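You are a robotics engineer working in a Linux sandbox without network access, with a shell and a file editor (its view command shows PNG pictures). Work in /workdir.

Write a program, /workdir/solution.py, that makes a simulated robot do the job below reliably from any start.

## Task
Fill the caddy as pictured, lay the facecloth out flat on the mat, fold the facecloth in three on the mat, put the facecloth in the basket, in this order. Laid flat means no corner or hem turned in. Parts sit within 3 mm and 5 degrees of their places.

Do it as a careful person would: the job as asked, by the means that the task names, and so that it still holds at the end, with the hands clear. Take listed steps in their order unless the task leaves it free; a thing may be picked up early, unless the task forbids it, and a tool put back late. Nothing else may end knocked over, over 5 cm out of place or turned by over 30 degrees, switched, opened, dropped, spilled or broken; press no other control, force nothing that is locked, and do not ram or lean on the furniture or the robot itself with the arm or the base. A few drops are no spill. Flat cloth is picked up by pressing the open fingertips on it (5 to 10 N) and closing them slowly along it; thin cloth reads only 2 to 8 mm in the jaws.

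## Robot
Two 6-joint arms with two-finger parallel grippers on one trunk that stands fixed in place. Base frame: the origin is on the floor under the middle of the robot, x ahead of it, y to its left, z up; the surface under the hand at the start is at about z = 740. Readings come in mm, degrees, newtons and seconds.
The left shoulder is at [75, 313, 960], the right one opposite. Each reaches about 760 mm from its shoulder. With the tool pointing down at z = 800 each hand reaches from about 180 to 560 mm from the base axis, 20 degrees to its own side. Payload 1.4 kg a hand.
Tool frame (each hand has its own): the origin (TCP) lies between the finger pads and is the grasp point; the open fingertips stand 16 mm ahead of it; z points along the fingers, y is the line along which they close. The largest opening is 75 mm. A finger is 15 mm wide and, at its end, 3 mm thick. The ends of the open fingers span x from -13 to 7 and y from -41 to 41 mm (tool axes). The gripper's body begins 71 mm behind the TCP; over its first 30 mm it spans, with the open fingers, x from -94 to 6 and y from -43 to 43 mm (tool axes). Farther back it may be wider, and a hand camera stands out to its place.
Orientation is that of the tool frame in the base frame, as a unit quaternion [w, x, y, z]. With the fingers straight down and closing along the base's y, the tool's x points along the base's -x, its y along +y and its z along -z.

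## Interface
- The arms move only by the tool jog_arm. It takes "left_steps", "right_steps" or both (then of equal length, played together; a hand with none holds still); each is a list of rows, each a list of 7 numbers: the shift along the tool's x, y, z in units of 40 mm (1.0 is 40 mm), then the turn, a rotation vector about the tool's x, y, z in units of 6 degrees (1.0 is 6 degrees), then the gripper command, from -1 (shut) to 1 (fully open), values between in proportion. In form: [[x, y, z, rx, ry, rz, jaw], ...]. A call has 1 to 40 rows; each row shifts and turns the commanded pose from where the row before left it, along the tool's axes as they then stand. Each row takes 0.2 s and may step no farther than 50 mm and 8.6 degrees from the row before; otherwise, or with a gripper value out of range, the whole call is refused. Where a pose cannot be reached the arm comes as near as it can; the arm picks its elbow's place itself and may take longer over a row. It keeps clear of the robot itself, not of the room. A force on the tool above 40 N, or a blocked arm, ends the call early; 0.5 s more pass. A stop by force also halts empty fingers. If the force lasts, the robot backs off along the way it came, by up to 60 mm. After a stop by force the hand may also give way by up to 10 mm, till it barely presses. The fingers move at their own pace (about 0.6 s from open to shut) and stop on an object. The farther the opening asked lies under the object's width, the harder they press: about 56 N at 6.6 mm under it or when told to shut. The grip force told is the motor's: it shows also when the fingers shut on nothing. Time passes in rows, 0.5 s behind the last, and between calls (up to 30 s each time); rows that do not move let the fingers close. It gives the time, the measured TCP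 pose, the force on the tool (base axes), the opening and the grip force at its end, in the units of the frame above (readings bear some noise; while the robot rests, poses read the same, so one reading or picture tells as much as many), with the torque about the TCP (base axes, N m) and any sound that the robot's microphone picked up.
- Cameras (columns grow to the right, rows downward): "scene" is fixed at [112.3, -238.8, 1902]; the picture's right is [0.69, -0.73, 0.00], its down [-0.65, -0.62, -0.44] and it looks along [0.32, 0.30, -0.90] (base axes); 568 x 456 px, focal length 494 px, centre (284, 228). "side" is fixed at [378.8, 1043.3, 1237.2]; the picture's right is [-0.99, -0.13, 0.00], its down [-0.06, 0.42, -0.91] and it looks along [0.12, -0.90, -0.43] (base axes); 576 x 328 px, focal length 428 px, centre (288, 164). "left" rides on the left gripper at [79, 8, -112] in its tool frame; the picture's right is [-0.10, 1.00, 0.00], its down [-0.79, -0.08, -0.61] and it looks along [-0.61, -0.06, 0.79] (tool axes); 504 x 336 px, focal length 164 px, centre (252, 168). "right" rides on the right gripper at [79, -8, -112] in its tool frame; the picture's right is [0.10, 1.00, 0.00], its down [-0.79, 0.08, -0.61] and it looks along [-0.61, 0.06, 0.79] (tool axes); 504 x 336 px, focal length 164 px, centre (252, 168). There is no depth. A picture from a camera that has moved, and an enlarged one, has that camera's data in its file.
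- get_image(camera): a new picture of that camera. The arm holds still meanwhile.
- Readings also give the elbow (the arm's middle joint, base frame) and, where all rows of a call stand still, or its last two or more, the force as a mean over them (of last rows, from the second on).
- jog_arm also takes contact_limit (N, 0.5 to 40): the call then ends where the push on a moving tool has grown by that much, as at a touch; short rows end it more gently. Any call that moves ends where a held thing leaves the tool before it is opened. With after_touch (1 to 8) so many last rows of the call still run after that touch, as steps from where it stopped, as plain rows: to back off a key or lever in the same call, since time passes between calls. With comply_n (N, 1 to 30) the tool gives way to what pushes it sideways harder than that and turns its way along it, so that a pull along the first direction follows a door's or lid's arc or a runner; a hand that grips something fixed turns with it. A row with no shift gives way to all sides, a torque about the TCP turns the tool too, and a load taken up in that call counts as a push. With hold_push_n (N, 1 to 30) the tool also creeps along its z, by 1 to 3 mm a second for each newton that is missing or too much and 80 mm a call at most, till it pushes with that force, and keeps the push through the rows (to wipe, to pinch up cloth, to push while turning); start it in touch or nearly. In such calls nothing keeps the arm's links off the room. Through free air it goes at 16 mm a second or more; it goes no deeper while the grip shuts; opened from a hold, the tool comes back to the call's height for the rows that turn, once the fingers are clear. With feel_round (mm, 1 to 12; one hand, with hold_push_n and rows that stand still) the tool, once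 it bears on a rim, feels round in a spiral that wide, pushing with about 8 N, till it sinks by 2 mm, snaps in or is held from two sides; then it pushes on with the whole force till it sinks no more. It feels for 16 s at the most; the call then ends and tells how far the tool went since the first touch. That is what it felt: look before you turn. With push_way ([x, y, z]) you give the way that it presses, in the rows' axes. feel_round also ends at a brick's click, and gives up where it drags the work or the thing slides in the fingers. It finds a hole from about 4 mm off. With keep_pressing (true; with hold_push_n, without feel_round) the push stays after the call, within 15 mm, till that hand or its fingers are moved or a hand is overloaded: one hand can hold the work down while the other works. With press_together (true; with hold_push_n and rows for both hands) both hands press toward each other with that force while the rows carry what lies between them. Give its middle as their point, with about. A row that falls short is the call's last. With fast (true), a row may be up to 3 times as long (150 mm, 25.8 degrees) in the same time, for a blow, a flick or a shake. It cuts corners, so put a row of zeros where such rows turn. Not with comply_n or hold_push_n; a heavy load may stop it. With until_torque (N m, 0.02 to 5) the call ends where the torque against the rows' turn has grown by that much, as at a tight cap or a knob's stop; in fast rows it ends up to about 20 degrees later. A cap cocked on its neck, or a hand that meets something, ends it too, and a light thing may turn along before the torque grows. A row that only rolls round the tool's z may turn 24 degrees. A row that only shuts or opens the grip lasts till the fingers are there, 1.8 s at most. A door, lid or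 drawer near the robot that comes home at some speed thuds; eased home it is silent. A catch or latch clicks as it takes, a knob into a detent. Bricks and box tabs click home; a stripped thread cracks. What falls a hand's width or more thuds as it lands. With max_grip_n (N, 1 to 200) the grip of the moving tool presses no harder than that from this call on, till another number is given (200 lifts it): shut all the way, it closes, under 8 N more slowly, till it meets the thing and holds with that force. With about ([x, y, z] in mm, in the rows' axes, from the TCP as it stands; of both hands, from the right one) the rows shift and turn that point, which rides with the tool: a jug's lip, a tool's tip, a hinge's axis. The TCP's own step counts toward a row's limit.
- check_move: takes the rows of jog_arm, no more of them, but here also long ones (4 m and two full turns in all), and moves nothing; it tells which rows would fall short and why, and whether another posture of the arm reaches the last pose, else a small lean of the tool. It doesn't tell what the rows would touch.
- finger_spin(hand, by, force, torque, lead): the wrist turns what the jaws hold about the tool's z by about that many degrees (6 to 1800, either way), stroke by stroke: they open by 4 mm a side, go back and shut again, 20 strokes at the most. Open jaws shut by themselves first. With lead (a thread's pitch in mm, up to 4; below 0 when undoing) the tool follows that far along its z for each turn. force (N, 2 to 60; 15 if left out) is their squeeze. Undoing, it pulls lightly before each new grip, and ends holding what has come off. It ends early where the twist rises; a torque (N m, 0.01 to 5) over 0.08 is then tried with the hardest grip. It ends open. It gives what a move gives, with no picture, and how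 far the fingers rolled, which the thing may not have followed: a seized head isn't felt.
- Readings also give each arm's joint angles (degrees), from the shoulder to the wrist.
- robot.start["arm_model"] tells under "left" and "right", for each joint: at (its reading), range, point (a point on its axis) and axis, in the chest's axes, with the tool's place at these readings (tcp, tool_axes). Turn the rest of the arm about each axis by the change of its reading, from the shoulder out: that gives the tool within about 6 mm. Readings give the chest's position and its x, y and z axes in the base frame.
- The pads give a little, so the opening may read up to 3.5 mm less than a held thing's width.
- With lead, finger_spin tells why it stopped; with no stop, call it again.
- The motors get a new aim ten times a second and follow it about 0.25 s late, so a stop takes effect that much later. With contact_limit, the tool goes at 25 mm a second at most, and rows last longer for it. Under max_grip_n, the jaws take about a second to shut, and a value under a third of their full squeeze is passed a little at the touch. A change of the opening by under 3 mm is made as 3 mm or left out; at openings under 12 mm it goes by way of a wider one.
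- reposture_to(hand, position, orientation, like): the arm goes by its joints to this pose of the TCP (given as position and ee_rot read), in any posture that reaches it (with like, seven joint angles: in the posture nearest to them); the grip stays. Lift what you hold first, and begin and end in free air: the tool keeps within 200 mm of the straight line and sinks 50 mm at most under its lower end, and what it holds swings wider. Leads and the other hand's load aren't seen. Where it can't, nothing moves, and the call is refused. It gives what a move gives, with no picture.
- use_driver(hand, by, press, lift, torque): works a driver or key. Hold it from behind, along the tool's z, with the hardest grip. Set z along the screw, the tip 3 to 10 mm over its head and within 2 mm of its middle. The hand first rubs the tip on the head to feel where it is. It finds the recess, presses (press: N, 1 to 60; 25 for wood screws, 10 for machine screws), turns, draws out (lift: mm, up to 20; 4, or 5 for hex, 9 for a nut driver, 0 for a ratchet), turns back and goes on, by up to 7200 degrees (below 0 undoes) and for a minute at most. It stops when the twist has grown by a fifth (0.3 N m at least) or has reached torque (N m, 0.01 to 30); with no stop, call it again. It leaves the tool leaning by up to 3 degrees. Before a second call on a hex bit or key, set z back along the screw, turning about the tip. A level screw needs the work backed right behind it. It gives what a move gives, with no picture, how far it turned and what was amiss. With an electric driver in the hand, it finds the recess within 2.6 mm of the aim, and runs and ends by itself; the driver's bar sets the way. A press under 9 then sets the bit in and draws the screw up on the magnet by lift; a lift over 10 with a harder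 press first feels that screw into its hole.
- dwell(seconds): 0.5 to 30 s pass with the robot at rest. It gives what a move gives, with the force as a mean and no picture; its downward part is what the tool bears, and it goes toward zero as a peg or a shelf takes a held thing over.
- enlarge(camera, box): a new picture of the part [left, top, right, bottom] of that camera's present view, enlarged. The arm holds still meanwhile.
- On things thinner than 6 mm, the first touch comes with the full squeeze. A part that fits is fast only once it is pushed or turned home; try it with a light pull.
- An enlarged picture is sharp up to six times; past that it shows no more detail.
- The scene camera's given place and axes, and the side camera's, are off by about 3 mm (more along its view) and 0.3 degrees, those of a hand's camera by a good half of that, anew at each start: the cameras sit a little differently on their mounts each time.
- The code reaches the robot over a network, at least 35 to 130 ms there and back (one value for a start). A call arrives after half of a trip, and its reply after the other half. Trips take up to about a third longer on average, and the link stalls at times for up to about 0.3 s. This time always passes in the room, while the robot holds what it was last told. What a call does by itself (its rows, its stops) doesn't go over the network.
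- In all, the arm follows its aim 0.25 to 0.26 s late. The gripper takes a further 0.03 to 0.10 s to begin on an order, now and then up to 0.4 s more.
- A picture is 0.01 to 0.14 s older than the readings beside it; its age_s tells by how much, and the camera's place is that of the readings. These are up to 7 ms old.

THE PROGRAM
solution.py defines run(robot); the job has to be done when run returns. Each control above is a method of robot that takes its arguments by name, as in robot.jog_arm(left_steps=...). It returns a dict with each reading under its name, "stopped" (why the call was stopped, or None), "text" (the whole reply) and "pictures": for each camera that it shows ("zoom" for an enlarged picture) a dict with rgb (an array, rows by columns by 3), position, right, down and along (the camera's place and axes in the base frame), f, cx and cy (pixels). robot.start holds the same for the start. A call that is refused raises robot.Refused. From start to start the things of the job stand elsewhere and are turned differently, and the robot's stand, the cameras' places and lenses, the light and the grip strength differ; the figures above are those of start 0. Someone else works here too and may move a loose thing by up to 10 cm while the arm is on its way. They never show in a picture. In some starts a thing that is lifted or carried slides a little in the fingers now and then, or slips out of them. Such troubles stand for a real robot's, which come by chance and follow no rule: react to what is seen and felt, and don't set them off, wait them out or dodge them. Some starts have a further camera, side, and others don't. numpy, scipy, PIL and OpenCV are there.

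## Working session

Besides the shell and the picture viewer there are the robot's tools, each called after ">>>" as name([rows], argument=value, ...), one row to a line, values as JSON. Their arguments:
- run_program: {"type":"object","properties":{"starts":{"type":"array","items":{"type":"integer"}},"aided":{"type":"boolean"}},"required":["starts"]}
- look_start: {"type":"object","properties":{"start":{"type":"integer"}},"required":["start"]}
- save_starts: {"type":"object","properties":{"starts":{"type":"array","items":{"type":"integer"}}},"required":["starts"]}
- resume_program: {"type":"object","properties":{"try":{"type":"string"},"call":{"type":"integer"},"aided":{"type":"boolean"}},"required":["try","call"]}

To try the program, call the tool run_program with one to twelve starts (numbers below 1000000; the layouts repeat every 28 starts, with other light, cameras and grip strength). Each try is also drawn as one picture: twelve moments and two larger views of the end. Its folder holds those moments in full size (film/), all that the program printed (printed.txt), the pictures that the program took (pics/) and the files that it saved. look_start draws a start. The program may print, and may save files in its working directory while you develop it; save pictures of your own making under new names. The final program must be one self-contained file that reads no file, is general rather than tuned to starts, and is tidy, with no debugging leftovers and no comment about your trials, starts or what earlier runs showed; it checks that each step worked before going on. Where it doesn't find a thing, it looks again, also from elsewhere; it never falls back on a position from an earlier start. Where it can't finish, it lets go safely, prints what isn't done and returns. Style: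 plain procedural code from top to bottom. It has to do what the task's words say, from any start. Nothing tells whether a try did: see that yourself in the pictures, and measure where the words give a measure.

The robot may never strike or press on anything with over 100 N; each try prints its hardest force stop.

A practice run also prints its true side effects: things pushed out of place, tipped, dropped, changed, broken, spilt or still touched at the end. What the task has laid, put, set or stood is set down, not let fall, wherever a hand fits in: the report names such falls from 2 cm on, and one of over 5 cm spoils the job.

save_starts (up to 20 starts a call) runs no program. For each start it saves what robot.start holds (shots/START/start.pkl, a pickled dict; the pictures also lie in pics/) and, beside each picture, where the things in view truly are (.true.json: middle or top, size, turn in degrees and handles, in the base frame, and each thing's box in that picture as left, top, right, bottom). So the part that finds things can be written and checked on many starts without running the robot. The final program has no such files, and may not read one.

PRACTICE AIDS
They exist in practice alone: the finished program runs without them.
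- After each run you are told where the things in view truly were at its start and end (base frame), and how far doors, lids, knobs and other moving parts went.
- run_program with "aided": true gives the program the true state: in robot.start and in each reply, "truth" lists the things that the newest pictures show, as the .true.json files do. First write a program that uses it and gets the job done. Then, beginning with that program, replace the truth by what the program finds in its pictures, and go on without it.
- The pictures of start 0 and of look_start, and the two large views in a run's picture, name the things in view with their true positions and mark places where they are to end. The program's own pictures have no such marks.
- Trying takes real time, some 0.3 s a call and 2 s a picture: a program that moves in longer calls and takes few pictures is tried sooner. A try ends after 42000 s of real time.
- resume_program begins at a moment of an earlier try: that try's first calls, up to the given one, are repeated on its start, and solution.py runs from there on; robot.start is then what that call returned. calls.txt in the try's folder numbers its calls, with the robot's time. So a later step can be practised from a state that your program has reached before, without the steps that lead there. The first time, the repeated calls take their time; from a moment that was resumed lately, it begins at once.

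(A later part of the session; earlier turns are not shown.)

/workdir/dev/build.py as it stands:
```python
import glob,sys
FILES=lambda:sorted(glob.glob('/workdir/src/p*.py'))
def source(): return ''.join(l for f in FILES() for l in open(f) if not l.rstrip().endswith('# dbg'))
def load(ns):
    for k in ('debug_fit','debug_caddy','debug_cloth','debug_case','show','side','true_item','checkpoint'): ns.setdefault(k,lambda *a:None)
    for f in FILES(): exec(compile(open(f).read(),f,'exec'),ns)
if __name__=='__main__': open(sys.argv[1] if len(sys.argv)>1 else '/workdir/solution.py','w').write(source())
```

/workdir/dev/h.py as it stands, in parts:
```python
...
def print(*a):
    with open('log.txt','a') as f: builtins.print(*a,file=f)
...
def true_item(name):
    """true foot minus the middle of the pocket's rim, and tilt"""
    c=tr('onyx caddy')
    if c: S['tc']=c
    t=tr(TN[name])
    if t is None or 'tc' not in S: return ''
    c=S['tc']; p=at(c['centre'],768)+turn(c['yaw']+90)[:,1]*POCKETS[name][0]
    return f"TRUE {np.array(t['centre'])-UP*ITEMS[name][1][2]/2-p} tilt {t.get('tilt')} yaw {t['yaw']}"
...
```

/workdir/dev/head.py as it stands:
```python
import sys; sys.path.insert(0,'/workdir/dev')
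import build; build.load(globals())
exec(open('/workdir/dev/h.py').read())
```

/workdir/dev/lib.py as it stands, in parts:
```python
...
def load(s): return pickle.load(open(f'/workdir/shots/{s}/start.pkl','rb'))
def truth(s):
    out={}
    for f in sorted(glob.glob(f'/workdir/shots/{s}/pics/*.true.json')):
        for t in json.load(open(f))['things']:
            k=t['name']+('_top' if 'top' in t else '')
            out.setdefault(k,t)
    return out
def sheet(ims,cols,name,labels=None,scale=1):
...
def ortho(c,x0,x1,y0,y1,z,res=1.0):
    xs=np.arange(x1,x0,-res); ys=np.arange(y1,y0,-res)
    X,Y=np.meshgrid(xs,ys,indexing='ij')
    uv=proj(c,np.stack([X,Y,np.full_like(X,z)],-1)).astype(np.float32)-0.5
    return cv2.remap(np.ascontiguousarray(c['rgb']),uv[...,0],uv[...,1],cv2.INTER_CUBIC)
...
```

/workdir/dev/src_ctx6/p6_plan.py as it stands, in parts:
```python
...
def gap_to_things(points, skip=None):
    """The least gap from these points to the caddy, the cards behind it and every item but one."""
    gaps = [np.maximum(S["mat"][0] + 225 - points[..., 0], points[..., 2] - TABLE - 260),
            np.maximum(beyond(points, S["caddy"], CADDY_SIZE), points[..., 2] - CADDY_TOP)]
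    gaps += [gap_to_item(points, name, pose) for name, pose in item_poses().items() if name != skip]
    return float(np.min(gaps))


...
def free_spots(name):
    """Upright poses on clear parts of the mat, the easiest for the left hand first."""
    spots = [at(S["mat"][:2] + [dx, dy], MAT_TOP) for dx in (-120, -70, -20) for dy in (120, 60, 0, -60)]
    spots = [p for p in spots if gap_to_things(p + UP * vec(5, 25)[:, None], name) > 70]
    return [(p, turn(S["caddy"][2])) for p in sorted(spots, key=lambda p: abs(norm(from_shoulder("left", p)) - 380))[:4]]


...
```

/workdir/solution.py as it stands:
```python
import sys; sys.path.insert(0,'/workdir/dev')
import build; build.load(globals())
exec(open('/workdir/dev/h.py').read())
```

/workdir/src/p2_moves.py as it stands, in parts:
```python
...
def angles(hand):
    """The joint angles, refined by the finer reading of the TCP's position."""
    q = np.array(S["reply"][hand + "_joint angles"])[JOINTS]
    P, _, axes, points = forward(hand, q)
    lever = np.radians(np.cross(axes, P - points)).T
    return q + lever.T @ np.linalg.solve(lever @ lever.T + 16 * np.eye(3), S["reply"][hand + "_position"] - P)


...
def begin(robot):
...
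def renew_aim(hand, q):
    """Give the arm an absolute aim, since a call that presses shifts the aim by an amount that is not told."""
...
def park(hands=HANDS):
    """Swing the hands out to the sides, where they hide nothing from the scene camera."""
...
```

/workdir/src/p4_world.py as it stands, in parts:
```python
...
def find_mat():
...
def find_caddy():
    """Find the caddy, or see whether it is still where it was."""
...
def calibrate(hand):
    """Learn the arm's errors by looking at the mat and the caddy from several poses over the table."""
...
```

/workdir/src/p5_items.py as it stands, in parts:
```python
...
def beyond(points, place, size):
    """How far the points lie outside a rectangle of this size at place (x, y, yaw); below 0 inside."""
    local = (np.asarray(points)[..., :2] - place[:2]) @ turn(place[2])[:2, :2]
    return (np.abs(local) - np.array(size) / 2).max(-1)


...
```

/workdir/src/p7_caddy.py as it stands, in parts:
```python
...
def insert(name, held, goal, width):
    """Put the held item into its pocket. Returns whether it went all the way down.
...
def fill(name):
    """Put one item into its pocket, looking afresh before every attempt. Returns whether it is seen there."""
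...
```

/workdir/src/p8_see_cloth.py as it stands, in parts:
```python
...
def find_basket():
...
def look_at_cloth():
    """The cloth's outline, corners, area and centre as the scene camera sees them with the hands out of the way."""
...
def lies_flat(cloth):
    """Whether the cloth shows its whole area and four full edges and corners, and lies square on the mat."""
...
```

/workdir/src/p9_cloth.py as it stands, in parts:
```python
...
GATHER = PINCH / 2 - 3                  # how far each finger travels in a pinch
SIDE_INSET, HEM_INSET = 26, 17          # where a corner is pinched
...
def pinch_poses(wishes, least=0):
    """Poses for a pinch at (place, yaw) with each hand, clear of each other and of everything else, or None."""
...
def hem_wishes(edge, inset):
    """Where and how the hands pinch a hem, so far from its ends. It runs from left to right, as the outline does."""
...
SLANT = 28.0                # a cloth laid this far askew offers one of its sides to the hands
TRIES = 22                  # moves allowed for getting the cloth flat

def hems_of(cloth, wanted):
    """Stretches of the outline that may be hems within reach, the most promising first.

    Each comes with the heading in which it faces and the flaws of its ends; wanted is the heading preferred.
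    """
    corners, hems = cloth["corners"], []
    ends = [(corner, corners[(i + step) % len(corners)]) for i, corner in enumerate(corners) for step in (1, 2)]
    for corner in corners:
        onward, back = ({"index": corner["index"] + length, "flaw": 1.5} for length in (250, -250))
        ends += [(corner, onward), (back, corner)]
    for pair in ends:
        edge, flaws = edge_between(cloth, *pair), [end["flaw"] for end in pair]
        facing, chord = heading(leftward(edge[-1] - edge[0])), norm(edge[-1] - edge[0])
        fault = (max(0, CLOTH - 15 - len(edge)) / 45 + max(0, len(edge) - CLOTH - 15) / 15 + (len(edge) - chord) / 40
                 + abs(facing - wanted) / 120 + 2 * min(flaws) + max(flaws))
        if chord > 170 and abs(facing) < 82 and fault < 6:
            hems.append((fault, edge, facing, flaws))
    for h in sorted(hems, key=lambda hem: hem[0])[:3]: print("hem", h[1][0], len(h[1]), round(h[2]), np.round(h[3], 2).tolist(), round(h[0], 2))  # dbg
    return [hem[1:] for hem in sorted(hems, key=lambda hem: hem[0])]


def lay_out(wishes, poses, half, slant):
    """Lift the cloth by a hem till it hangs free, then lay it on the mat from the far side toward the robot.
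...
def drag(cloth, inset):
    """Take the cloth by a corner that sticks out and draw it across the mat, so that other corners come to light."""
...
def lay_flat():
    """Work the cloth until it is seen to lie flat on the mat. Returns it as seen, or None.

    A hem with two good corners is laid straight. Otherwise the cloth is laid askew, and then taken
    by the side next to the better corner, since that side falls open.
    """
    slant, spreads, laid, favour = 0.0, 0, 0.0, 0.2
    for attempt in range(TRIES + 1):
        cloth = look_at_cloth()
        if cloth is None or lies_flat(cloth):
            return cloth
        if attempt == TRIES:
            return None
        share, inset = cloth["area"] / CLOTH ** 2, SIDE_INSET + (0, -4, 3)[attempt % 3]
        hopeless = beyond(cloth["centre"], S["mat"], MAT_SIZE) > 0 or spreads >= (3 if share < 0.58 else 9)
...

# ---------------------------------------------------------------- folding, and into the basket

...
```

View /workdir/v/a.png

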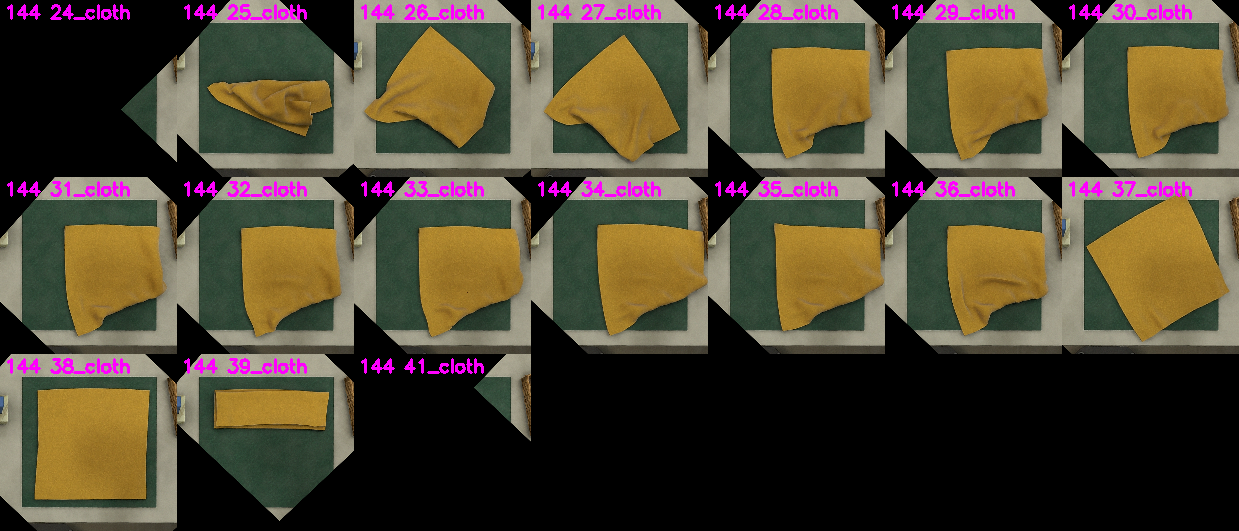

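```bash
cd /workdir && grep -E "^(hem|ACTION|LOOK)" runs/020_start144/log.txt | cut -c1-110 | sed -n 1,60p; echo; grep -E "^(ACTION|LOOK|flat|strip|pinched|LOST|UNREACH|STOPPED|FELL|over rim|CHECK)" runs/020_start142/log.txt | cut -c1-190; echo;  grep -E "^(PLAN|LOST|UNREACH|STOPPED|FELL|REPOS|SET|BLOCK|seated|after|carry)" runs/020_start147/log.txt | cut -c1-250
```

```text
LOOK 24 173 0.232 ([[362, -352, 742], [385, -454, 747], [411, -402, 797], [290, -248, 743]], 0.23, 806.0)
ACTION drag right [ 301.6 -285.6] [407.8 118.2] 3 102 0
LOOK 25 203 0.349 ([[349, -97, 747], [371, -158, 747], [293, -89, 748], [420, 164, 747]], 0.35, 804.0)
hem [423.7 161.6] 292 -26 [1.3, 0.49] 2.71
hem [391.5 137.8] 251 -22 [1.5, 0.49] 3.26
hem [423.7 161.6] 251 -28 [1.3, 1.5] 5.04
ACTION spread 107 -28.0 0.6 [(-48, 0, 0), (-20, 0, 0)]
LOOK 26 250 0.681 ([[576, 47, 756], [404, -71, 747], [340, -57, 747], [359, 216, 743]], 0.69, 772.0)
hem [361.1 213.6] 283 -21 [1.3, 0.63] 3.72
hem [340.5 189.8] 251 -18 [1.5, 0.63] 4.36
hem [267.4 -33.4] 251 76 [0.63, 1.5] 4.46
ACTION spread 100 -28.0 0.6 [(-25, 0, 0), (-41, 0, 0)]
LOOK 27 296 0.722 ([[554, 4, 756], [311, -143, 747], [313, -60, 747], [358, 210, 743]], 0.74, 771.0)
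hem [361.2 207. ] 281 -30 [0.39, 0.62] 2.6
hem [361.2 207. ] 251 -30 [0.39, 1.5] 4.01
hem [292.9  51.4] 251 6 [1.5, 0.27] 4.37
ACTION spread 103 28.0 0.6 [(-33, 0, 0), (-35, 0, 0)]
LOOK 28 341 0.686 ([[518, 77, 756], [508, -147, 750], [434, -135, 747], [236, 39, 747]], 0.68, 770.0)
hem [240.4  37.7] 265 26 [0.28, 0.71] 2.72
hem [483.7  76.9] 251 -81 [1.5, 0.28] 2.86
hem [240.4  37.7] 251 26 [0.28, 1.5] 3.81
ACTION spread 102 28.0 0.6 [(20, 0, 0), (17, 0, 0)]
LOOK 29 387 0.684 ([[513, 84, 756], [504, -132, 750], [434, -138, 749], [231, 44, 745]], 0.69, 773.0)
hem [235.   42.1] 264 28 [0.61, 0.88] 3.42
hem [477.8  81.2] 251 -81 [1.5, 0.61] 3.53
hem [235.   42.1] 251 28 [0.61, 1.5] 4.32
ACTION spread 94 28.0 0.6 [(27, 0, 0), (13, 0, 0)]
LOOK 30 432 0.684 ([[523, 72, 756], [505, -138, 751], [436, -138, 750], [238, 44, 748]], 0.69, 771.0)
hem [241.6  40.9] 271 26 [0.49, 0.91] 3.11
hem [241.6  40.9] 251 25 [0.49, 1.5] 4.12
hem [246.1  21.8] 251 27 [1.5, 0.91] 4.97
ACTION spread 100 28.0 0.6 [(21, 0, 0), (22, 0, 0)]
LOOK 31 478 0.689 ([[518, 75, 756], [505, -133, 751], [434, -122, 747], [235, 40, 747]], 0.69, 773.0)
hem [238.7  38.4] 267 28 [0.71, 0.94] 3.57
hem [483.1  74.1] 251 -82 [1.5, 0.71] 3.72
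hem [238.7  38.4] 251 26 [0.71, 1.5] 4.44
ACTION spread 102 28.0 0.6 [(21, 0, 0), (26, 0, 0)]
LOOK 32 522 0.677 ([[511, 76, 756], [496, -133, 751], [434, -125, 747], [233, 37, 747]], 0.68, 772.0)
hem [236.4  34.8] 255 27 [0.44, 0.68] 3.01
hem [479.4  74.2] 251 -81 [1.5, 0.44] 3.19
hem [236.4  34.8] 251 26 [0.44, 1.5] 3.91
ACTION spread 90 28.0 0.6 [(23, 0, 0), (17, 0, 0)]
LOOK 33 568 0.706 ([[513, 75, 757], [495, -147, 750], [434, -127, 747], [233, 41, 746]], 0.71, 770.0)
hem [236.3  39.5] 251 27 [0.63, 1.5] 4.19
hem [ 320.5 -113.8] 251 72 [1.5, 0.67] 5.68
ACTION spread 90 28.0 0.6 [(23, 0, 0), (23, 0, 0)]
LOOK 34 613 0.728 ([[521, 70, 756], [503, -202, 743], [438, -131, 747], [236, 38, 748]], 0.74, 773.0)
ACTION drag right [501.4  44. ] [407.8 118.2] 5 45 21
LOOK 35 646 0.711 ([[524, 72, 758], [509, -201, 743], [438, -131, 747], [248, 49, 749]], 0.73, 772.0)
hem [251.4  46.2] 297 25 [0.4, 1.3] 2.54
hem [251.4  46.2] 251 24 [0.4, 1.5] 3.25
hem [ 323.7 -121.5] 251 67 [1.5, 0.41] 4.54
ACTION spread 100 28.0 0.6 [(14, 0, 0), (30, 0, 0)]
LOOK 36 690 0.666 ([[517, 81, 758], [488, -140, 750], [438, -115, 747], [236, 36, 747]], 0.67, 773.0)
hem [522.   77.3] 292 -81 [0.05, 0.66] 1.07
hem [481.5  79.9] 251 -79 [1.5, 0.66] 3.62
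hem [239.6  34. ] 254 27 [0.66, 0.75] 3.7
ACTION spread 103 28.0 0.6 [(-81, 3, 10), (-60, 0, 10)]
LOOK 37 739 0.969 ([[220, 33, 743], [467, 180, 747], [609, -70, 747], [351, -193, 743]], 0.98, 758.0)
hem [469.7 177.4] 287 -60 [0.06, 0.05] 0.24

CHECKPOINT caddy 181.3
LOOK 23 186 0.313 ([[451, -426, 743], [431, -518, 743], [350, -536, 746], [412, -295, 743]], 0.32, 803.0)
flat? 0.313 [(252, 35), (146, 17), (130, 4), (101, 16)] [(63, 5), (92, 1), (104, 6), (126, 1)] 321 -16
ACTION drag right [ 419.4 -332.9] [458.5  66.9] 3 81 0
pinched [3.7]
LOOK 24 214 0.486 ([[432, -162, 747], [454, -219, 747], [300, -66, 749], [459, 123, 748]], 0.49, 786.0)
flat? 0.486 [(249, 6), (217, 13), (65, 4), (325, 22)] [(42, 21), (92, 1), (103, 3), (100, 5)] 3 -41
ACTION spread 107 28.0 0.6 [(43, 0, 0), (105, 0, 0)]
pinched [4.1, 5.9]
LOOK 25 263 0.745 ([[530, -161, 747], [381, -184, 751], [270, 6, 743], [544, 79, 747]], 0.75, 779.0)
flat? 0.745 [(280, 11), (124, 23), (284, 41), (284, 8)] [(59, 11), (82, 9), (125, 3), (92, 2)] 29 33
ACTION spread 100 28.0 0.6 [(-74, 15, 0), (-62, 0, 10)]
pinched [4.1, 4.1]
LOOK 26 310 0.943 ([[519, 111, 747], [635, -146, 757], [400, -245, 743], [258, 2, 743]], 0.96, 766.0)
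flat? 0.943 [(282, 5), (257, 7), (284, 9), (282, 3)] [(86, 2), (102, 2), (91, 2), (96, 2)] 41 30
ACTION spread 103 0.0 0.6 [(-67, 3, 0), (-67, 0, 0)]
pinched [4.1, 4.1]
LOOK 27 354 0.983 ([[319, 105, 747], [600, 95, 756], [597, -193, 749], [316, -181, 748]], 0.98, 756.0)
flat? 0.983 [(287, 3), (281, 5), (288, 8), (281, 5)] [(86, 3), (86, 3), (92, 1), (93, 2)] -15 -1
CHECKPOINT flat 356.1
ACTION fold [8, 8] [9, 0]
STOPPED 371.2 stopped in row 2 (right hand): the held thing left the tool; the commanded pose is now the measured one 2 {'left': (array([334.6,  72.3, 769. ]), array([ 37.4,  36.9, 105.7,  3
pinched [4.1, 0.0]
LOOK 28 385 0.959 ([[316, 80, 748], [599, 96, 756], [597, -191, 750], [312, -173, 749]], 0.97, 772.0)
strip? 293 290 0.95 0.959
LOOK 30 385 0.959 ([[316, 80, 748], [599, 96, 756], [597, -191, 750], [312, -173, 749]], 0.97, 772.0)
flat? 0.959 [(252, 4), (286, 1), (287, 6), (284, 14)] [(113, 5), (90, 2), (92, 1), (92, 2)] -12 -1
ACTION spread 93 0.0 0.6 [(-5, 0, 0), (-3, 0, 0)]
pinched [3.7, 4.1]
LOOK 31 428 0.975 ([[318, 105, 747], [601, 92, 756], [592, -196, 749], [316, -180, 748]], 0.97, 756.0)
flat? 0.975 [(286, 3), (276, 5), (287, 10), (283, 4)] [(84, 2), (92, 2), (91, 1), (93, 2)] -15 0
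CHECKPOINT flat 430.4
ACTION fold [9, 9] [9, 0]
pinched [3.7, 4.1]
LOOK 32 467 0.365 ([[498, 86, 758], [602, 92, 752], [593, -195, 749], [490, -188, 760]], 0.39, 768.0)
strip? 293 111 0.94 0.365
CHECKPOINT folded 469.7
ACTION basket [ 550.7 -196.8] [ 608.8 -550. ] 754 11
pinched [10.4]
LOOK 34 496 0.35 ([[533, -300, 759], [635, -295, 757], [658, -572, 748], [557, -580, 760]], 0.37, 767.0)
strip? 289 108 0.94 0.35
over rim -10.5

PLAN shampoo True 15 26 [602.3 420.3 746. ] True 37.0
carry 45 None 27.1 TRUE [-5.   0.  19.5] tilt 0 yaw 144.0
seated shampoo (array([ 0.6, -0.6, -0.9]), array([ 0.1,  0.2, -0.2])) TRUE [ -1.   -1.  -22.5] tilt 0 yaw 144.0
PLAN lotion True 15 19 [602.2 379.3 746. ] True 73.4
carry 60 None 27.1 TRUE [-1.   0.  33.5] tilt 1 yaw -27.0
seated lotion (array([ 0.6,  1.5, -1. ]), array([ 0.4, -0.1,  0. ])) TRUE [ -1.    1.  -22.5] tilt 0 yaw -28.0
PLAN soap True -77 19 [602.1 339.3 746. ] True 109.7
STOPPED 124.2 stopped in row 7 (left hand): the held thing left the tool; the commanded pose is now the measured one 13 {'left': (array([509.7, 345.5, 832.7]), array([ -7.3,  42.2,  79.6,  49.5,  73.1, -59.5]), [0.8, 0.7, 0.0], [[-9.0, 39.0, 90.0, 51
carry 45 stopped in row 7 (left hand): the held thing left the tool; the commanded pose is now the measured one 0.0 TRUE [-123.    8.  -28.] tilt 0 yaw 23.0
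PLAN soap True -67 26 [602.1 339.3 746. ] True 129.0
carry 45 None 17.5 TRUE [-4.  0. 21.] tilt 1 yaw 89.0
BLOCKED [ 1.4 -2.6  2.2]
after feel [ 10.2   1.  -17.3] TRUE [ -1.  -1. -22.] tilt 1 yaw 91.0 189.4 [-4.9, 0.3, 2.1]
seated soap (array([ 0.1, -0.5, -0.5]), array([-0.4,  0.8, -0.2])) TRUE [  0.  -1. -22.] tilt 0 yaw 91.0
PLAN dental kit True 26 19 [602.  298.3 746. ] True 197.1
carry 45 None 19.2 TRUE [ 0.  -5.  21.5] tilt 1 yaw -90.0
BLOCKED [-1.6 -3.   2.3]
seated dental kit (array([ 0.5, -0.5, -2.6]), array([ 0.4,  1.5, -0.1])) TRUE [  0.   -1.  -22.5] tilt 0 yaw -90.0
```

```bash
cd /workdir && for d in runs/017_start* runs/020_start*; do grep -B2 "CHECKPOINT flat" $d/log.txt | grep -v "CHECK\|^--" | paste - - | sed -E "s/^LOOK [0-9]+ [0-9]+/${d: -3}/" | cut -c1-260; done; echo; grep -l "NOT TAKEN" runs/*/log.txt | tr '\n' ' '
```

```text
124 0.989 ([[589, -42, 750], [310, -36, 748], [318, 249, 749], [598, 244, 750]], 1.0, 753.0)	flat? 0.989 [(286, 3), (279, 3), (287, 10), (280, 2)] [(88, 4), (90, 3), (95, 2), (92, 2)] -10 -1
125 0.975 ([[636, -136, 755], [359, -130, 747], [372, 154, 750], [646, 150, 750]], 0.99, 757.0)	flat? 0.975 [(285, 5), (279, 5), (286, 10), (275, 7)] [(86, 5), (91, 3), (91, 4), (92, 2)] -9 -3
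126 0.991 ([[603, -186, 750], [324, -188, 748], [324, 101, 747], [607, 100, 750]], 1.0, 755.0)	flat? 0.991 [(289, 4), (280, 5), (287, 7), (284, 3)] [(90, 2), (88, 2), (92, 3), (90, 3)] -21 -1
127 0.976 ([[596, -132, 758], [321, -134, 747], [321, 153, 747], [599, 151, 749]], 0.99, 758.0)	flat? 0.976 [(287, 3), (277, 5), (282, 11), (278, 3)] [(90, 2), (85, 3), (95, 3), (91, 3)] -18 0
128 0.988 ([[593, -147, 748], [315, -133, 748], [322, 155, 748], [605, 140, 747]], 0.99, 751.0)	flat? 0.988 [(288, 3), (279, 2), (287, 8), (283, 5)] [(86, 3), (89, 3), (92, 2), (92, 2)] -12 -2
129 0.989 ([[579, -55, 760], [306, -29, 749], [324, 256, 748], [607, 231, 748]], 0.99, 760.0)	flat? 0.989 [(286, 4), (277, 3), (288, 9), (284, 4)] [(83, 3), (93, 2), (96, 1), (93, 1)] -6 -4
130 0.979 ([[604, 164, 747], [604, -123, 756], [323, -134, 748], [326, 155, 748]], 1.0, 756.0)	flat? 0.979 [(288, 4), (280, 5), (286, 9), (278, 5)] [(88, 3), (83, 4), (94, 3), (93, 2)] -20 -1
131 0.974 ([[702, 142, 755], [691, -143, 752], [423, -136, 748], [419, 152, 748]], 0.98, 760.0)	flat? 0.974 [(288, 3), (270, 5), (286, 9), (285, 3)] [(89, 2), (84, 4), (95, 1), (92, 1)] -18 1
132 0.979 ([[657, -76, 751], [381, -89, 748], [361, 195, 747], [643, 212, 750]], 1.0, 753.0)	flat? 0.979 [(285, 2), (277, 7), (287, 10), (284, 5)] [(90, 3), (82, 4), (90, 3), (90, 2)] -10 4
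133 0.973 ([[683, 104, 749], [693, -183, 747], [423, -195, 747], [400, 88, 748]], 0.99, 757.0)	flat? 0.973 [(284, 3), (271, 8), (286, 8), (285, 9)] [(95, 2), (82, 3), (91, 3), (94, 2)] 0 4
134 0.994 ([[637, -194, 758], [360, -180, 749], [374, 106, 748], [658, 92, 750]], 1.0, 758.0)	flat? 0.994 [(288, 3), (276, 3), (287, 10), (284, 2)] [(88, 2), (88, 3), (96, 3), (92, 2)] -8 -3
135 0.993 ([[606, -137, 751], [325, -135, 747], [327, 154, 748], [609, 151, 749]], 1.0, 751.0)	flat? 0.993 [(288, 4), (281, 5), (288, 8), (281, 2)] [(89, 3), (88, 3), (92, 2), (92, 3)] -21 -1
138 0.98 ([[588, -189, 760], [314, -179, 749], [324, 108, 748], [604, 96, 747]], 0.99, 760.0)	flat? 0.98 [(287, 2), (279, 3), (285, 11), (280, 4)] [(87, 2), (93, 2), (94, 4), (92, 2)] -14 -2
139 0.991 ([[590, -41, 758], [312, -31, 750], [322, 255, 748], [606, 246, 748]], 1.0, 758.0)	flat? 0.991 [(286, 2), (281, 4), (288, 9), (284, 3)] [(89, 1), (89, 4), (94, 2), (90, 2)] -11 -2
140 0.977 ([[599, -89, 750], [317, -78, 748], [328, 207, 748], [604, 198, 747]], 0.98, 751.0)	flat? 0.977 [(285, 2), (282, 3), (287, 11), (277, 5)] [(88, 4), (87, 3), (94, 2), (92, 3)] -15 -2
141 0.977 ([[682, -188, 757], [407, -180, 750], [422, 105, 749], [701, 99, 747]], 0.99, 757.0)	flat? 0.977 [(286, 2), (278, 5), (288, 7), (278, 4)] [(83, 3), (95, 1), (93, 1), (92, 3)] -7 -3
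142 0.983 ([[319, 105, 747], [600, 95, 756], [597, -193, 749], [316, -181, 748]], 0.98, 756.0)	flat? 0.983 [(287, 3), (281, 5), (288, 8), (281, 5)] [(86, 3), (86, 3), (92, 1), (93, 2)] -15 -1
142 0.975 ([[318, 105, 747], [601, 92, 756], [592, -196, 749], [316, -180, 748]], 0.97, 756.0)	flat? 0.975 [(286, 3), (276, 5), (287, 10), (283, 4)] [(84, 2), (92, 2), (91, 1), (93, 2)] -15 0
143 0.97 ([[600, 86, 761], [593, -197, 748], [324, -186, 750], [324, 101, 748]], 0.98, 761.0)	flat? 0.97 [(287, 6), (269, 7), (285, 11), (279, 2)] [(88, 3), (86, 4), (90, 3), (97, 2)] -17 0
144 0.989 ([[271, -134, 749], [270, 153, 747], [552, 146, 748], [552, -143, 750]], 1.0, 751.0)	flat? 0.989 [(288, 2), (280, 3), (290, 8), (282, 5)] [(88, 3), (88, 3), (90, 2), (92, 2)] -19 0
145 0.997 ([[417, -189, 749], [402, 98, 749], [689, 106, 747], [697, -178, 747]], 1.0, 753.0)	flat? 0.997 [(287, 2), (279, 4), (286, 8), (287, 3)] [(91, 2), (85, 3), (95, 2), (94, 2)] -1 4
146 0.992 ([[594, -138, 756], [316, -133, 749], [321, 156, 748], [602, 148, 748]], 1.0, 756.0)	flat? 0.992 [(289, 4), (280, 2), (286, 10), (281, 5)] [(88, 2), (90, 3), (92, 4), (91, 3)] -14 -1
147 0.987 ([[642, -76, 757], [362, -86, 750], [368, 201, 748], [650, 209, 747]], 1.0, 757.0)	flat? 0.987 [(287, 3), (281, 3), (287, 7), (283, 2)] [(92, 1), (86, 3), (95, 2), (90, 2)] -12 -1
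148 0.984 ([[602, -131, 757], [323, -137, 748], [324, 149, 748], [596, 157, 747]], 0.98, 757.0)	flat? 0.984 [(286, 6), (282, 2), (288, 10), (274, 5)] [(94, 3), (90, 3), (93, 2), (92, 2)] -18 0
149 0.981 ([[584, -39, 759], [307, -31, 749], [320, 256, 748], [602, 245, 751]], 1.0, 759.0)	flat? 0.981 [(286, 2), (280, 4), (284, 11), (281, 4)] [(86, 3), (90, 3), (96, 3), (94, 3)] -7 -3

runs/016_start120/log.txt 
```

```bash
cd /workdir && python3 - <<'EOF'
import sys,re,glob,pickle; sys.path.insert(0,'dev')
from lib import *
ims=[];lab=[]
for s in (138,140,142,143,148,149):
    d=f'runs/020_start{s}'; L=open(d+'/log.txt').read().split('\n')
    i=max(k for k,l in enumerate(L) if l.startswith('CHECKPOINT flat')); n=int(L[i-2].split()[1])
    c=pickle.load(open(f'{d}/s{n:02d}_cloth.pkl','rb')); m=truth(s%28)['mat_top']['top']
    ims.append(ortho(c,m[0]-185,m[0]+185,m[1]-185,m[1]+185,746,0.8)); lab.append(str(s))
sheet(ims,3,'/workdir/v/a.png',lab)
EOF
grep -B3 -A6 "NOT TAKEN" runs/016_start120/log.txt | cut -c1-200
```

```text
seated (array([ 0.6, -2.3,  6. ]), array([-2.1,  1.8, -1.4])) TRUE [  4.  -1. -13.] tilt 29 yaw 90.0
PLAN soap True -19 12 [557.5 290.2 746. ] True 265.2
sight 26 soap (array([555.1, 288.9, 768. ]), array([  0. ,   0. , 164.4])) 0.19
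NOT TAKEN TRUE [  4.  -1. -13.] tilt 29 yaw 90.0
caddy [557.6 309.3  -0.2]
search 27 soap (array([554.9, 284.8, 768. ]), array([  0. ,   0. , 160.5])) 0.37
search 28 dental kit (array([432.1, 343. , 739.8]), array([  0. ,   0. , 161.4])) 1.0
  fits [0.6, 0.71, 0.7]
held 29 soap (array([559.3, 290.4, 752.3]), array([-0.1,  2. , -0.6])) 0.71
caddy fit [-0.25, -0.95, -1.24, 0.01, 0.12, -0.06] 70 107
seated (array([ 1.5, -0.8,  5.1]), array([-0.1,  2.1, -0.7])) TRUE [  4.  -1. -13.] tilt 29 yaw 90.0
PLAN soap True -20 12 [557.5 290.2 746. ] True 279.2
sight 30 soap (array([555.4, 289.3, 768. ]), array([  0. ,   0. , 164.3])) 0.19
NOT TAKEN TRUE [  4.  -1. -13.] tilt 29 yaw 90.0
caddy [557.6 309.3  -0.2]
search 31 soap (array([554.9, 284.7, 768. ]), array([  0. ,   0. , 160.5])) 0.37
search 32 dental kit (array([432.1, 343.1, 739.8]), array([  0. ,   0. , 161.4])) 1.0
  fits [0.6, 0.72, 0.71]
held 33 soap (array([559. , 290.6, 752. ]), array([-0. ,  2.3, -0.5])) 0.72
caddy fit [-0.13, -1.02, -0.41, 0.0, 0.11, -0.1] 67 111
seated (array([ 1.3, -0.7,  5.6]), array([-0. ,  2.4, -0.6])) TRUE [  4.  -1. -13.] tilt 29 yaw 90.0
PLAN soap True -19 12 [557.5 290.2 746. ] True 293.5
sight 34 soap (array([554.9, 289.1, 768. ]), array([  0. ,   0. , 164.3])) 0.17
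NOT TAKEN TRUE [  4.  -1. -13.] tilt 29 yaw 90.0
caddy [557.6 309.3  -0.2]
search 35 soap (array([554.9, 284.7, 768. ]), array([  0. ,   0. , 160.6])) 0.38
search 36 dental kit (array([432.1, 343.1, 739.9]), array([  0. ,   0. , 161.4])) 1.0
  fits [0.62, 0.68, 0.72]
held 37 soap (array([558.1, 288.5, 753.4]), array([-2.5,  1.2, -1.5])) 0.68
caddy fit [0.02, -0.86, -0.83, 0.04, 0.08, -0.09] 65 112
seated (array([ 0.6, -2.6,  6.6]), array([-2.5,  1.3, -1.6])) TRUE [  4.  -1. -13.] tilt 29 yaw 90.0
PLAN soap True -19 12 [557.5 290.2 746. ] True 307.6
sight 38 soap (array([555. , 289.3, 768. ]), array([  0. ,   0. , 164.2])) 0.17
NOT TAKEN TRUE [  4.  -1. -13.] tilt 29 yaw 90.0
caddy [557.6 309.3  -0.2]
search 39 soap (array([554.8, 284.7, 768. ]), array([  0. ,   0. , 160.7])) 0.38
search 40 dental kit (array([432.1, 343. , 739.9]), array([  0. ,   0. , 161.4])) 1.0
  fits [0.6, 0.71, 0.71]
held 41 soap (array([558.7, 290.8, 753.1]), array([-0.1,  1.6, -0.5])) 0.71
caddy fit [-0.51, -1.33, -0.29, 0.03, 0.07, -0.08] 64 109
seated (array([ 0.7, -0.8,  6.8]), array([-0. ,  1.7, -0.6])) TRUE [  4.  -1. -13.] tilt 29 yaw 90.0
PLAN soap True -19 12 [557.5 290.2 746. ] True 321.3
sight 42 soap (array([554.6, 285.7, 768. ]), array([  0. ,   0. , 164.8])) 0.14
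NOT TAKEN TRUE [  4.  -1. -13.] tilt 29 yaw 90.0
caddy [557.6 309.2  -0.2]
search 43 soap (array([554.9, 284.7, 768. ]), array([  0. ,   0. , 160.5])) 0.38
search 44 dental kit (array([432.1, 343. , 739.8]), array([  0. ,   0. , 161.4])) 1.0
  fits [0.61, 0.69, 0.7]
held 45 soap (array([559.1, 290.5, 751.5]), array([-0.4,  2.2, -0.7])) 0.69
caddy fit [-0.37, -1.16, -0.33, 0.0, 0.11, -0.17] 68 109
seated (array([ 1.2, -0.9,  5.1]), array([-0.4,  2.3, -0.9])) TRUE [  4.  -1. -13.] tilt 29 yaw 90.0
PLAN soap True -19 12 [557.5 290.2 746. ] True 335.2
sight 46 soap (array([555.1, 289.4, 767.9]), array([  0. ,   0. , 164.2])) 0.2
NOT TAKEN TRUE [  4.  -1. -13.] tilt 29 yaw 90.0
caddy [557.6 309.3  -0.1]
search 47 soap (array([554.9, 284.7, 768. ]), array([  0. ,   0. , 160.7])) 0.36
search 48 dental kit (array([432.1, 343.1, 739.8]), array([  0. ,   0. , 161.5])) 1.0
  fits [0.63, 0.71, 0.68]
held 49 soap (array([559. , 291.7, 751.4]), array([ 0.1,  2.2, -0.4])) 0.71
caddy fit [-0.07, -2.18, -0.05, -0.02, 0.07, -0.13] 71 111
seated (array([ 1.4, -0.7,  5.4]), array([ 0.1,  2.3, -0.5])) TRUE [  4.  -1. -13.] tilt 29 yaw 90.0
PLAN soap True -19 12 [557.5 290.2 746. ] True 349.0
sight 50 soap (array([554.9, 287.1, 768. ]), array([  0.,   0., 165.])) 0.13
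NOT TAKEN TRUE [  4.  -1. -13.] tilt 29 yaw 90.0
caddy [557.6 309.3  -0.2]
search 51 soap (array([554.8, 284.8, 768. ]), array([  0. ,   0. , 160.7])) 0.36
search 52 dental kit (array([432.1, 343. , 739.8]), array([  0. ,   0. , 161.4])) 1.0
  fits [0.64, 0.77, 0.76]
held 53 soap (array([558.9, 290.3, 751.9]), array([-1.7,  1.8, -0.9])) 0.77
caddy fit [-0.24, -2.11, -0.11, 0.01, 0.1, -0.2] 67 115
seated (array([ 1.1, -2. ,  5.8]), array([-1.6,  1.9, -1.1])) TRUE [  4.  -1. -13.] tilt 29 yaw 90.0
PLAN soap True -19 12 [557.5 290.2 746. ] True 362.9
sight 54 soap (array([554.5, 292.4, 767.9]), array([  0. ,   0. , 177.5])) 0.23
NOT TAKEN TRUE [  4.  -1. -13.] tilt 29 yaw 90.0
caddy [557.6 309.3  -0.2]
search 55 soap (array([554.9, 284.8, 768. ]), array([  0. ,   0. , 160.7])) 0.37
search 56 dental kit (array([432.1, 343. , 739.9]), array([  0. ,   0. , 161.4])) 1.0
  fits [0.62, 0.67, 0.69]
held 57 soap (array([557.5, 291.1, 746.9]), array([-0.2, -0. , -0.2])) 0.62
caddy fit [-0.06, -1.76, -0.21, 0.01, 0.07, -0.12] 66 108
```

View /workdir/v/a.png

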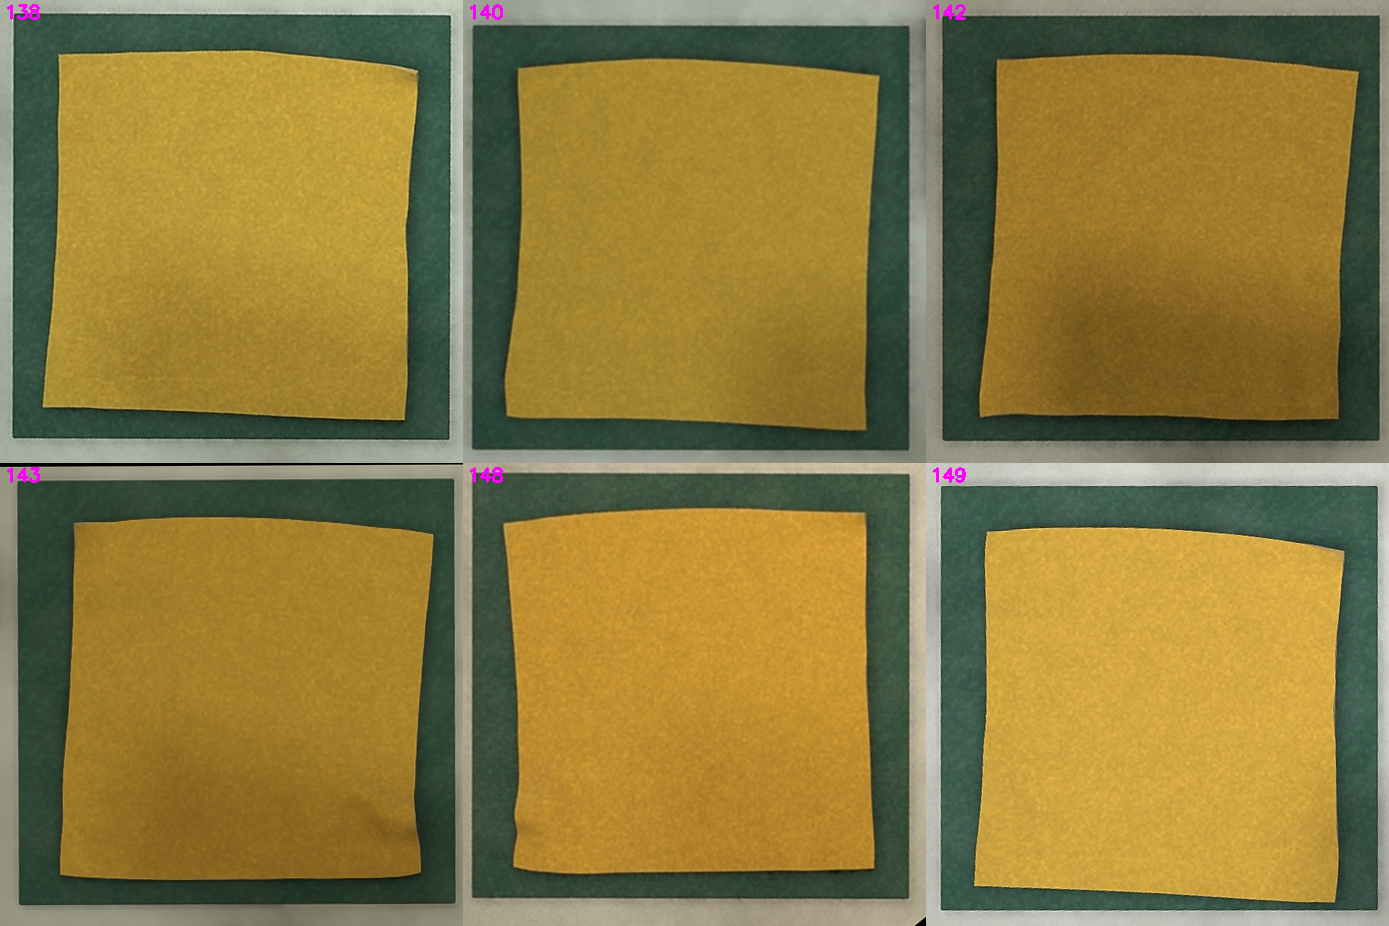

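```bash
cd /workdir && python3 - <<'EOF'
def sub(f,a,b):
    s=open(f).read(); assert s.count(a)==1,(f,a,s.count(a)); open(f,'w').write(s.replace(a,b))
p9='src/p9_cloth.py'
sub(p9,'''def hems_of(cloth, wanted):
    """Stretches of the outline that may be hems within reach, the most promising first.

    Each comes with the heading in which it faces and the flaws of its ends; wanted is the heading preferred.
    """
    corners, hems = cloth["corners"], []
''','''def hems_of(cloth, slant, stalls):
    """Stretches of the outline that may be hems within reach, the most promising first.

    Each comes with the heading in which it faces and the flaws of its ends. Of a cloth that was laid
    at a slant, the side that it offers is preferred to the hem just held, the more so after each stall.
    """
    corners, hems, wanted = cloth["corners"], [], slant - 90 * np.sign(slant)
''')
sub(p9,'''                 + abs(facing - wanted) / 120 + 2 * min(flaws) + max(flaws))
        if chord > 170 and abs(facing) < 82 and fault < 6:''','''                 + abs(facing - wanted) / 120 + 2 * min(flaws) + max(flaws) + 0.7 * stalls * (facing * slant > 0))
        if chord > 170 and (abs(facing) < 82 or abs(facing - wanted) < 26) and fault < 6:''')
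s=open(p9).read()
a=s.index('    slant, spreads, laid, favour = 0.0'); b=s.index('# ---------------------------------------------------------------- folding')
s=s[:a]+'''    slant, best, stalls, favour = 0.0, 0.0, 0, 0.2
    for attempt in range(TRIES + 1):
        cloth = look_at_cloth()
        if cloth is None or lies_flat(cloth):
            return cloth
        if attempt == TRIES:
            return None
        share, inset = cloth["area"] / CLOTH ** 2, SIDE_INSET + (0, -4, 3)[attempt % 3]
        best, stalls = max(best, share), 0 if share > best + 0.03 else stalls + 1
        hopeless = beyond(cloth["centre"], S["mat"], MAT_SIZE) > 0 or stalls >= (3 if share < 0.8 else 5)
        for edge, facing, flaws in [] if hopeless else hems_of(cloth, slant, stalls):
            wishes = hem_wishes(edge, inset)
            poses = pinch_poses(wishes)
            if poses is not None:
                break
        else:
            drag(cloth, inset + 11)
            slant, best = 0.0, 0.0
            continue
        whole = max(flaws) < 0.45 and len(edge) > CLOTH - 22
        repeated = stalls > 0 and slant == 0 and abs(facing) < 30
        turning = 0.0 if (whole or share > 0.92) and not repeated else SLANT * np.sign(flaws[1] - flaws[0] + favour)
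        length = CLOTH - 2 if whole else min(CLOTH - 2, len(edge) + 12)
        if lay_out(wishes, poses, length / 2 - inset - GATHER + 2, turning):
            slant, favour = turning, -favour if turning else favour


'''+s[b:]
open(p9,'w').write(s)
sub('src/p6_plan.py','''    spots = [p for p in spots if gap_to_things(p + UP * vec(5, 25)[:, None], name) > 70]
''','''    gaps = [gap_to_things(p + UP * vec(5, 25)[:, None], name) for p in spots]
    spots = [p for p, gap in zip(spots, gaps) if gap >= min(70, max(gaps))]
''')
EOF
python3 dev/lint.py; cat dev/t_seat.py | head -40; ls shots | tr '\n' ' '; grep -n "" runs/016_start120/calls.txt | sed -n '150,215p' | cut -c1-110
```

```text
unused globals ['run']
1942 lines; longest 134
import sys,os; sys.path.insert(0,'/workdir/dev')
from lib import *
import build; build.load(globals())
np.set_printoptions(precision=1,suppress=True,linewidth=200)
rows={}
for f in sorted(sum((glob.glob(p) for p in sys.argv[1:]),[])):
    D=pickle.load(open(f,'rb')); n=D['name']
    if D.get('case') is None or D['case'][2]<0 or n in BOTTLES: continue
    S.update(caddy=D['caddy'],mat=D['mat'],items=D['items'],seated=D['seated']); cam=D['cam']; im=balanced(cam)
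    pose=seat(n); out=[]
    for tilt in (0,-25,25):
        R=pose[1]@rot([0,np.radians(tilt),0])
        mid=middle(n,pose)+UP*abs(tilt)*0.33+pose[1][:,0]*tilt*0.14
        p=(mid-R[:,2]*ITEMS[n][1][2]/2,R)
        fits=[fit_loosely(cam,im,n,p,np.array([1.5,1.5,2,2,2,2])*s,4*s,CADDY_TOP+2) for s in (1,2,4)]
        q,sh=max(zip(fits,(0,0.05,0.12)),key=lambda fit:fit[0][1]-fit[1])[0]
        out.append(f"{sh:.2f}@{np.degrees(np.arccos(q[1][2,2])):.0f}")
    rows.setdefault(n,[]).append((f.split('start')[1][:-9],*out))
for n,v in rows.items():
    print(n)
    for r in sorted(v): print('  ',*r)
0 1 10 11 12 13 14 15 16 17 18 19 2 20 21 22 23 24 25 26 27 28 29 3 30 31 32 33 34 35 36 37 38 39 4 5 6 7 8 9 150:150 253.7 s jog_arm
151:151 254.9 s jog_arm
152:152 255.0 s enlarge
153:153 256.2 s jog_arm
154:154 259.6 s jog_arm
155:155 259.7 s enlarge
156:156 259.8 s enlarge
157:157 264.0 s jog_arm
158:158 265.2 s jog_arm
159:159 265.3 s enlarge
160:160 266.6 s jog_arm
161:161 268.0 s jog_arm
162:162 269.2 s jog_arm
163:163 269.3 s get_image
164:164 269.4 s enlarge
165:165 270.5 s jog_arm
166:166 273.7 s jog_arm
167:167 273.8 s enlarge
168:168 273.9 s enlarge
169:169 278.0 s jog_arm
170:170 279.2 s jog_arm
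171:171 279.4 s enlarge
172:172 280.8 s jog_arm
173:173 282.3 s jog_arm
174:174 283.5 s jog_arm
175:175 283.6 s get_image
176:176 283.8 s enlarge
177:177 284.7 s jog_arm
178:178 287.9 s jog_arm
179:179 288.0 s enlarge
180:180 288.2 s enlarge
181:181 292.3 s jog_arm
182:182 293.5 s jog_arm
183:183 293.6 s enlarge
184:184 294.8 s jog_arm
185:185 296.2 s jog_arm
186:186 297.5 s jog_arm
187:187 297.6 s get_image
188:188 297.8 s enlarge
189:189 298.8 s jog_arm
190:190 302.0 s jog_arm
191:191 302.1 s enlarge
192:192 302.3 s enlarge
193:193 306.4 s jog_arm
194:194 307.6 s jog_arm
195:195 307.7 s enlarge
196:196 308.9 s jog_arm
197:197 310.1 s jog_arm
198:198 311.4 s jog_arm
199:199 311.4 s get_image
200:200 311.6 s enlarge
201:201 312.5 s jog_arm
202:202 315.7 s jog_arm
203:203 315.9 s enlarge
204:204 316.0 s enlarge
205:205 320.0 s jog_arm
206:206 321.3 s jog_arm
207:207 321.4 s enlarge
208:208 322.6 s jog_arm
209:209 324.1 s jog_arm
210:210 325.3 s jog_arm
211:211 325.4 s get_image
212:212 325.6 s enlarge
213:213 326.5 s jog_arm
214:214 329.7 s jog_arm
215:215 329.8 s enlarge
```

>>> save_starts(starts=[120])

```text
shots/120: start.pkl, pics/000_scene.true.json, pics/000_right.true.json, pics/000_left.true.json, pics/000_side.true.json
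```

```bash
cd /workdir && cat dev/head.py > solution.py && cat >> solution.py <<'EOF'
def run(robot):
    class Fake: start=pickle.load(open('/workdir/shots/120/start.pkl','rb'))
    begin(Fake); S['robot']=robot; S['reply']=robot.dwell(seconds=0.5)
    for h in HANDS: renew_aim(h,angles(h))
    find_mat(); find_caddy(); find_basket(); calibrate('left'); park()
    S['seated']=['shampoo','lotion']; S['items']={'shampoo':None,'lotion':None}
    print('FILL',fill('soap'),true_item('soap'))
    print('FILL',fill('dental kit'),true_item('dental kit'))
    park()
EOF
```

```text
(no output)
```

>>> resume_program(try="016_start120", call=156, aided=true)

```text
start 120: the program ran to its end; ended at 398 s after 120 calls; force stops 0; side effects: none; picture: runs/022_start120/film.png
truly, at the start (base frame, mm): orange shampoo bottle middle [326.0, 220.0, 778.0], turned -160.0 degrees; white lotion bottle middle [445.0, 258.0, 778.0], turned -159.0 degrees; pink soap pack middle [461.0, 408.0, 764.0], turned 87.0 degrees; blue dental kit middle [425.0, 343.0, 782.0], turned -105.0 degrees; facecloth middle [374.0, -340.0, 761.0], its own corners [[389.0, -342.0, 743.0], [353.0, -430.0, 744.0], [288.0, -447.0, 744.0], [357.0, -219.0, 743.0]], 29% lying open; mat top [470.0, 10.0, 744.0], turned -90.0 degrees; basket top [586.0, -400.0, 744.0], turned -93.0 degrees; onyx caddy middle [550.0, 310.0, 754.0], turned -90.0 degrees
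truly, at the end (base frame, mm): orange shampoo bottle middle [551.0, 372.0, 784.0], turned -154.0 degrees; white lotion bottle middle [551.0, 331.0, 784.0], turned -156.0 degrees; pink soap pack middle [549.0, 290.0, 770.0], turned 90.0 degrees; blue dental kit middle [550.0, 250.0, 788.0], turned -90.0 degrees; facecloth middle [374.0, -340.0, 761.0], its own corners [[389.0, -342.0, 743.0], [353.0, -430.0, 744.0], [288.0, -447.0, 744.0], [357.0, -219.0, 743.0]], 29% lying open; mat top [470.0, 10.0, 744.0], turned -90.0 degrees; basket top [586.0, -400.0, 744.0], turned -93.0 degrees; spectacle case middle [395.0, -735.0, 753.0], turned -4.0 degrees; perfume middle [475.0, -650.0, 753.0], turned 2.0 degrees; mailer left inner wall middle [422.0, -851.0, 741.0], turned to 0.0 degrees (shut 90.0, open 0.0)
truly, parts that move: mailer left inner wall turns from 90 (shut) to 0 (open) degrees: 0 at the start, 0 to 0 on the way, 0 at the end
```

```bash
cd /workdir && grep -vE "^(  fits|caddy|search| touch| slid| right)" runs/022_start120/log.txt | cut -c1-200
```

```text
basket 0.87 [ 596.  -405.3   -3. ]
held 3 soap (array([550.1, 290.1, 757.1]), array([ 0.4, 27.5, -0.4])) 0.94
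seated soap (array([-6.9, -0.4, 10.3]), array([ 0.4, 27.6, -0.3])) TRUE [  4.  -1. -13.] tilt 29 yaw 90.0
TAKE OUT soap True
carry 45 None 17.6 TRUE [-195. -221.   23.] tilt 30 yaw 90.0
PLAN soap True 1 12 [557.5 290.3 746. ] True 317.7
sight 6 soap (array([344.9,  72.1, 743.6]), array([0. , 0. , 0.3])) 1.0
gripped left 328.6 P [339.1  73.3 786.8] lag [0.13, 0.49, 0.08, -0.09, 0.24, 0.14] F [0.26, -0.09, 1.44] w 17.6 18.3 
carry 45 None 17.6 TRUE [-2. -1. 22.] tilt 0 yaw 90.0
held 7 soap (array([554. , 288.1, 783.2]), array([ 6.7, -4. , -0.5])) 0.67
held change [ 0.8 -0.1  1. ] [0.2 0.7 0.1] foot [-3.2 -2.  13.2] TRUE [-6. -5. 14.] tilt 7 yaw 90.0
swept soap [-2.3 -3.4 -3.4] TRUE [-3. -5.  0.] tilt 1 yaw 90.0 344.8
BLOCKED [-2.3 -3.4  3.4]
held 8 soap (array([552.2, 288.8, 782.5]), array([ 7.2, -4. ,  0. ])) 0.66
held change [ 0.6  0.  -0.4] [-0.2  0.5 -0.1] foot [-5.5 -1.5 14.3] TRUE [-8. -5. 15.] tilt 8 yaw 90.0
swept soap [ -0.8   0.7 -15.5] TRUE [ -1.  -1. -13.] tilt 1 yaw 90.0 354.9
sunk [ -0.4   0.4 -24.8] TRUE [ -1.  -1. -22.] tilt 0 yaw 90.0 [-1.2, 0.2, 2.5]
held 9 soap (array([557. , 290.7, 744.8]), array([ 0.1,  0.3, -0.6])) 0.99
seated soap (array([-0.1, -0.6, -1. ]), array([ 0.2,  0.4, -0.9])) TRUE [ -1.  -1. -22.] tilt 0 yaw 90.0
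FILL True TRUE [ -1.  -1. -22.] tilt 0 yaw 90.0
PLAN dental kit True -19 12 [557.4 249.3 746. ] True 365.6
sight 11 dental kit (array([432.3, 342.9, 739. ]), array([  0. ,   0. , 161.4])) 0.98
gripped left 376.5 P [427.1 344.4 801.3] lag [-0.16, 0.77, -0.84, -0.04, -0.06, -0.39] F [-2.56, -0.26, 0.79] w 19.1 18.7 
carry 75 None 19.1 TRUE [ 0.   0.  50.5] tilt 1 yaw -90.0
held 12 dental kit (array([556.7, 250.1, 785.5]), array([  11.4,   11.7, -179.2])) 0.52
held change [ 0.9 -1.2  2. ] [-0.6  0.4  0.2] foot [-0.8 -1.3 15.5] TRUE [-8.  -7.  16.5] tilt 10 yaw -89.0
swept dental kit [ -0.5   0.3 -14. ] TRUE [ -1.    1.  -11.5] tilt 1 yaw -90.0 388.0
sunk [ -0.   -1.8 -24.9] TRUE [  0.    1.  -21.5] tilt 1 yaw -90.0 [1.4, 0.7, 3.5]
held 13 dental kit (array([557.8, 248.3, 743.7]), array([ 0.3,  0.9, -0. ])) 0.94
seated dental kit (array([ 0.9,  1.1, -2.4]), array([0.4, 0.9, 0.1])) TRUE [  0.    0.  -22.5] tilt 0 yaw -90.0
FILL True TRUE [  0.    0.  -22.5] tilt 0 yaw -90.0
```

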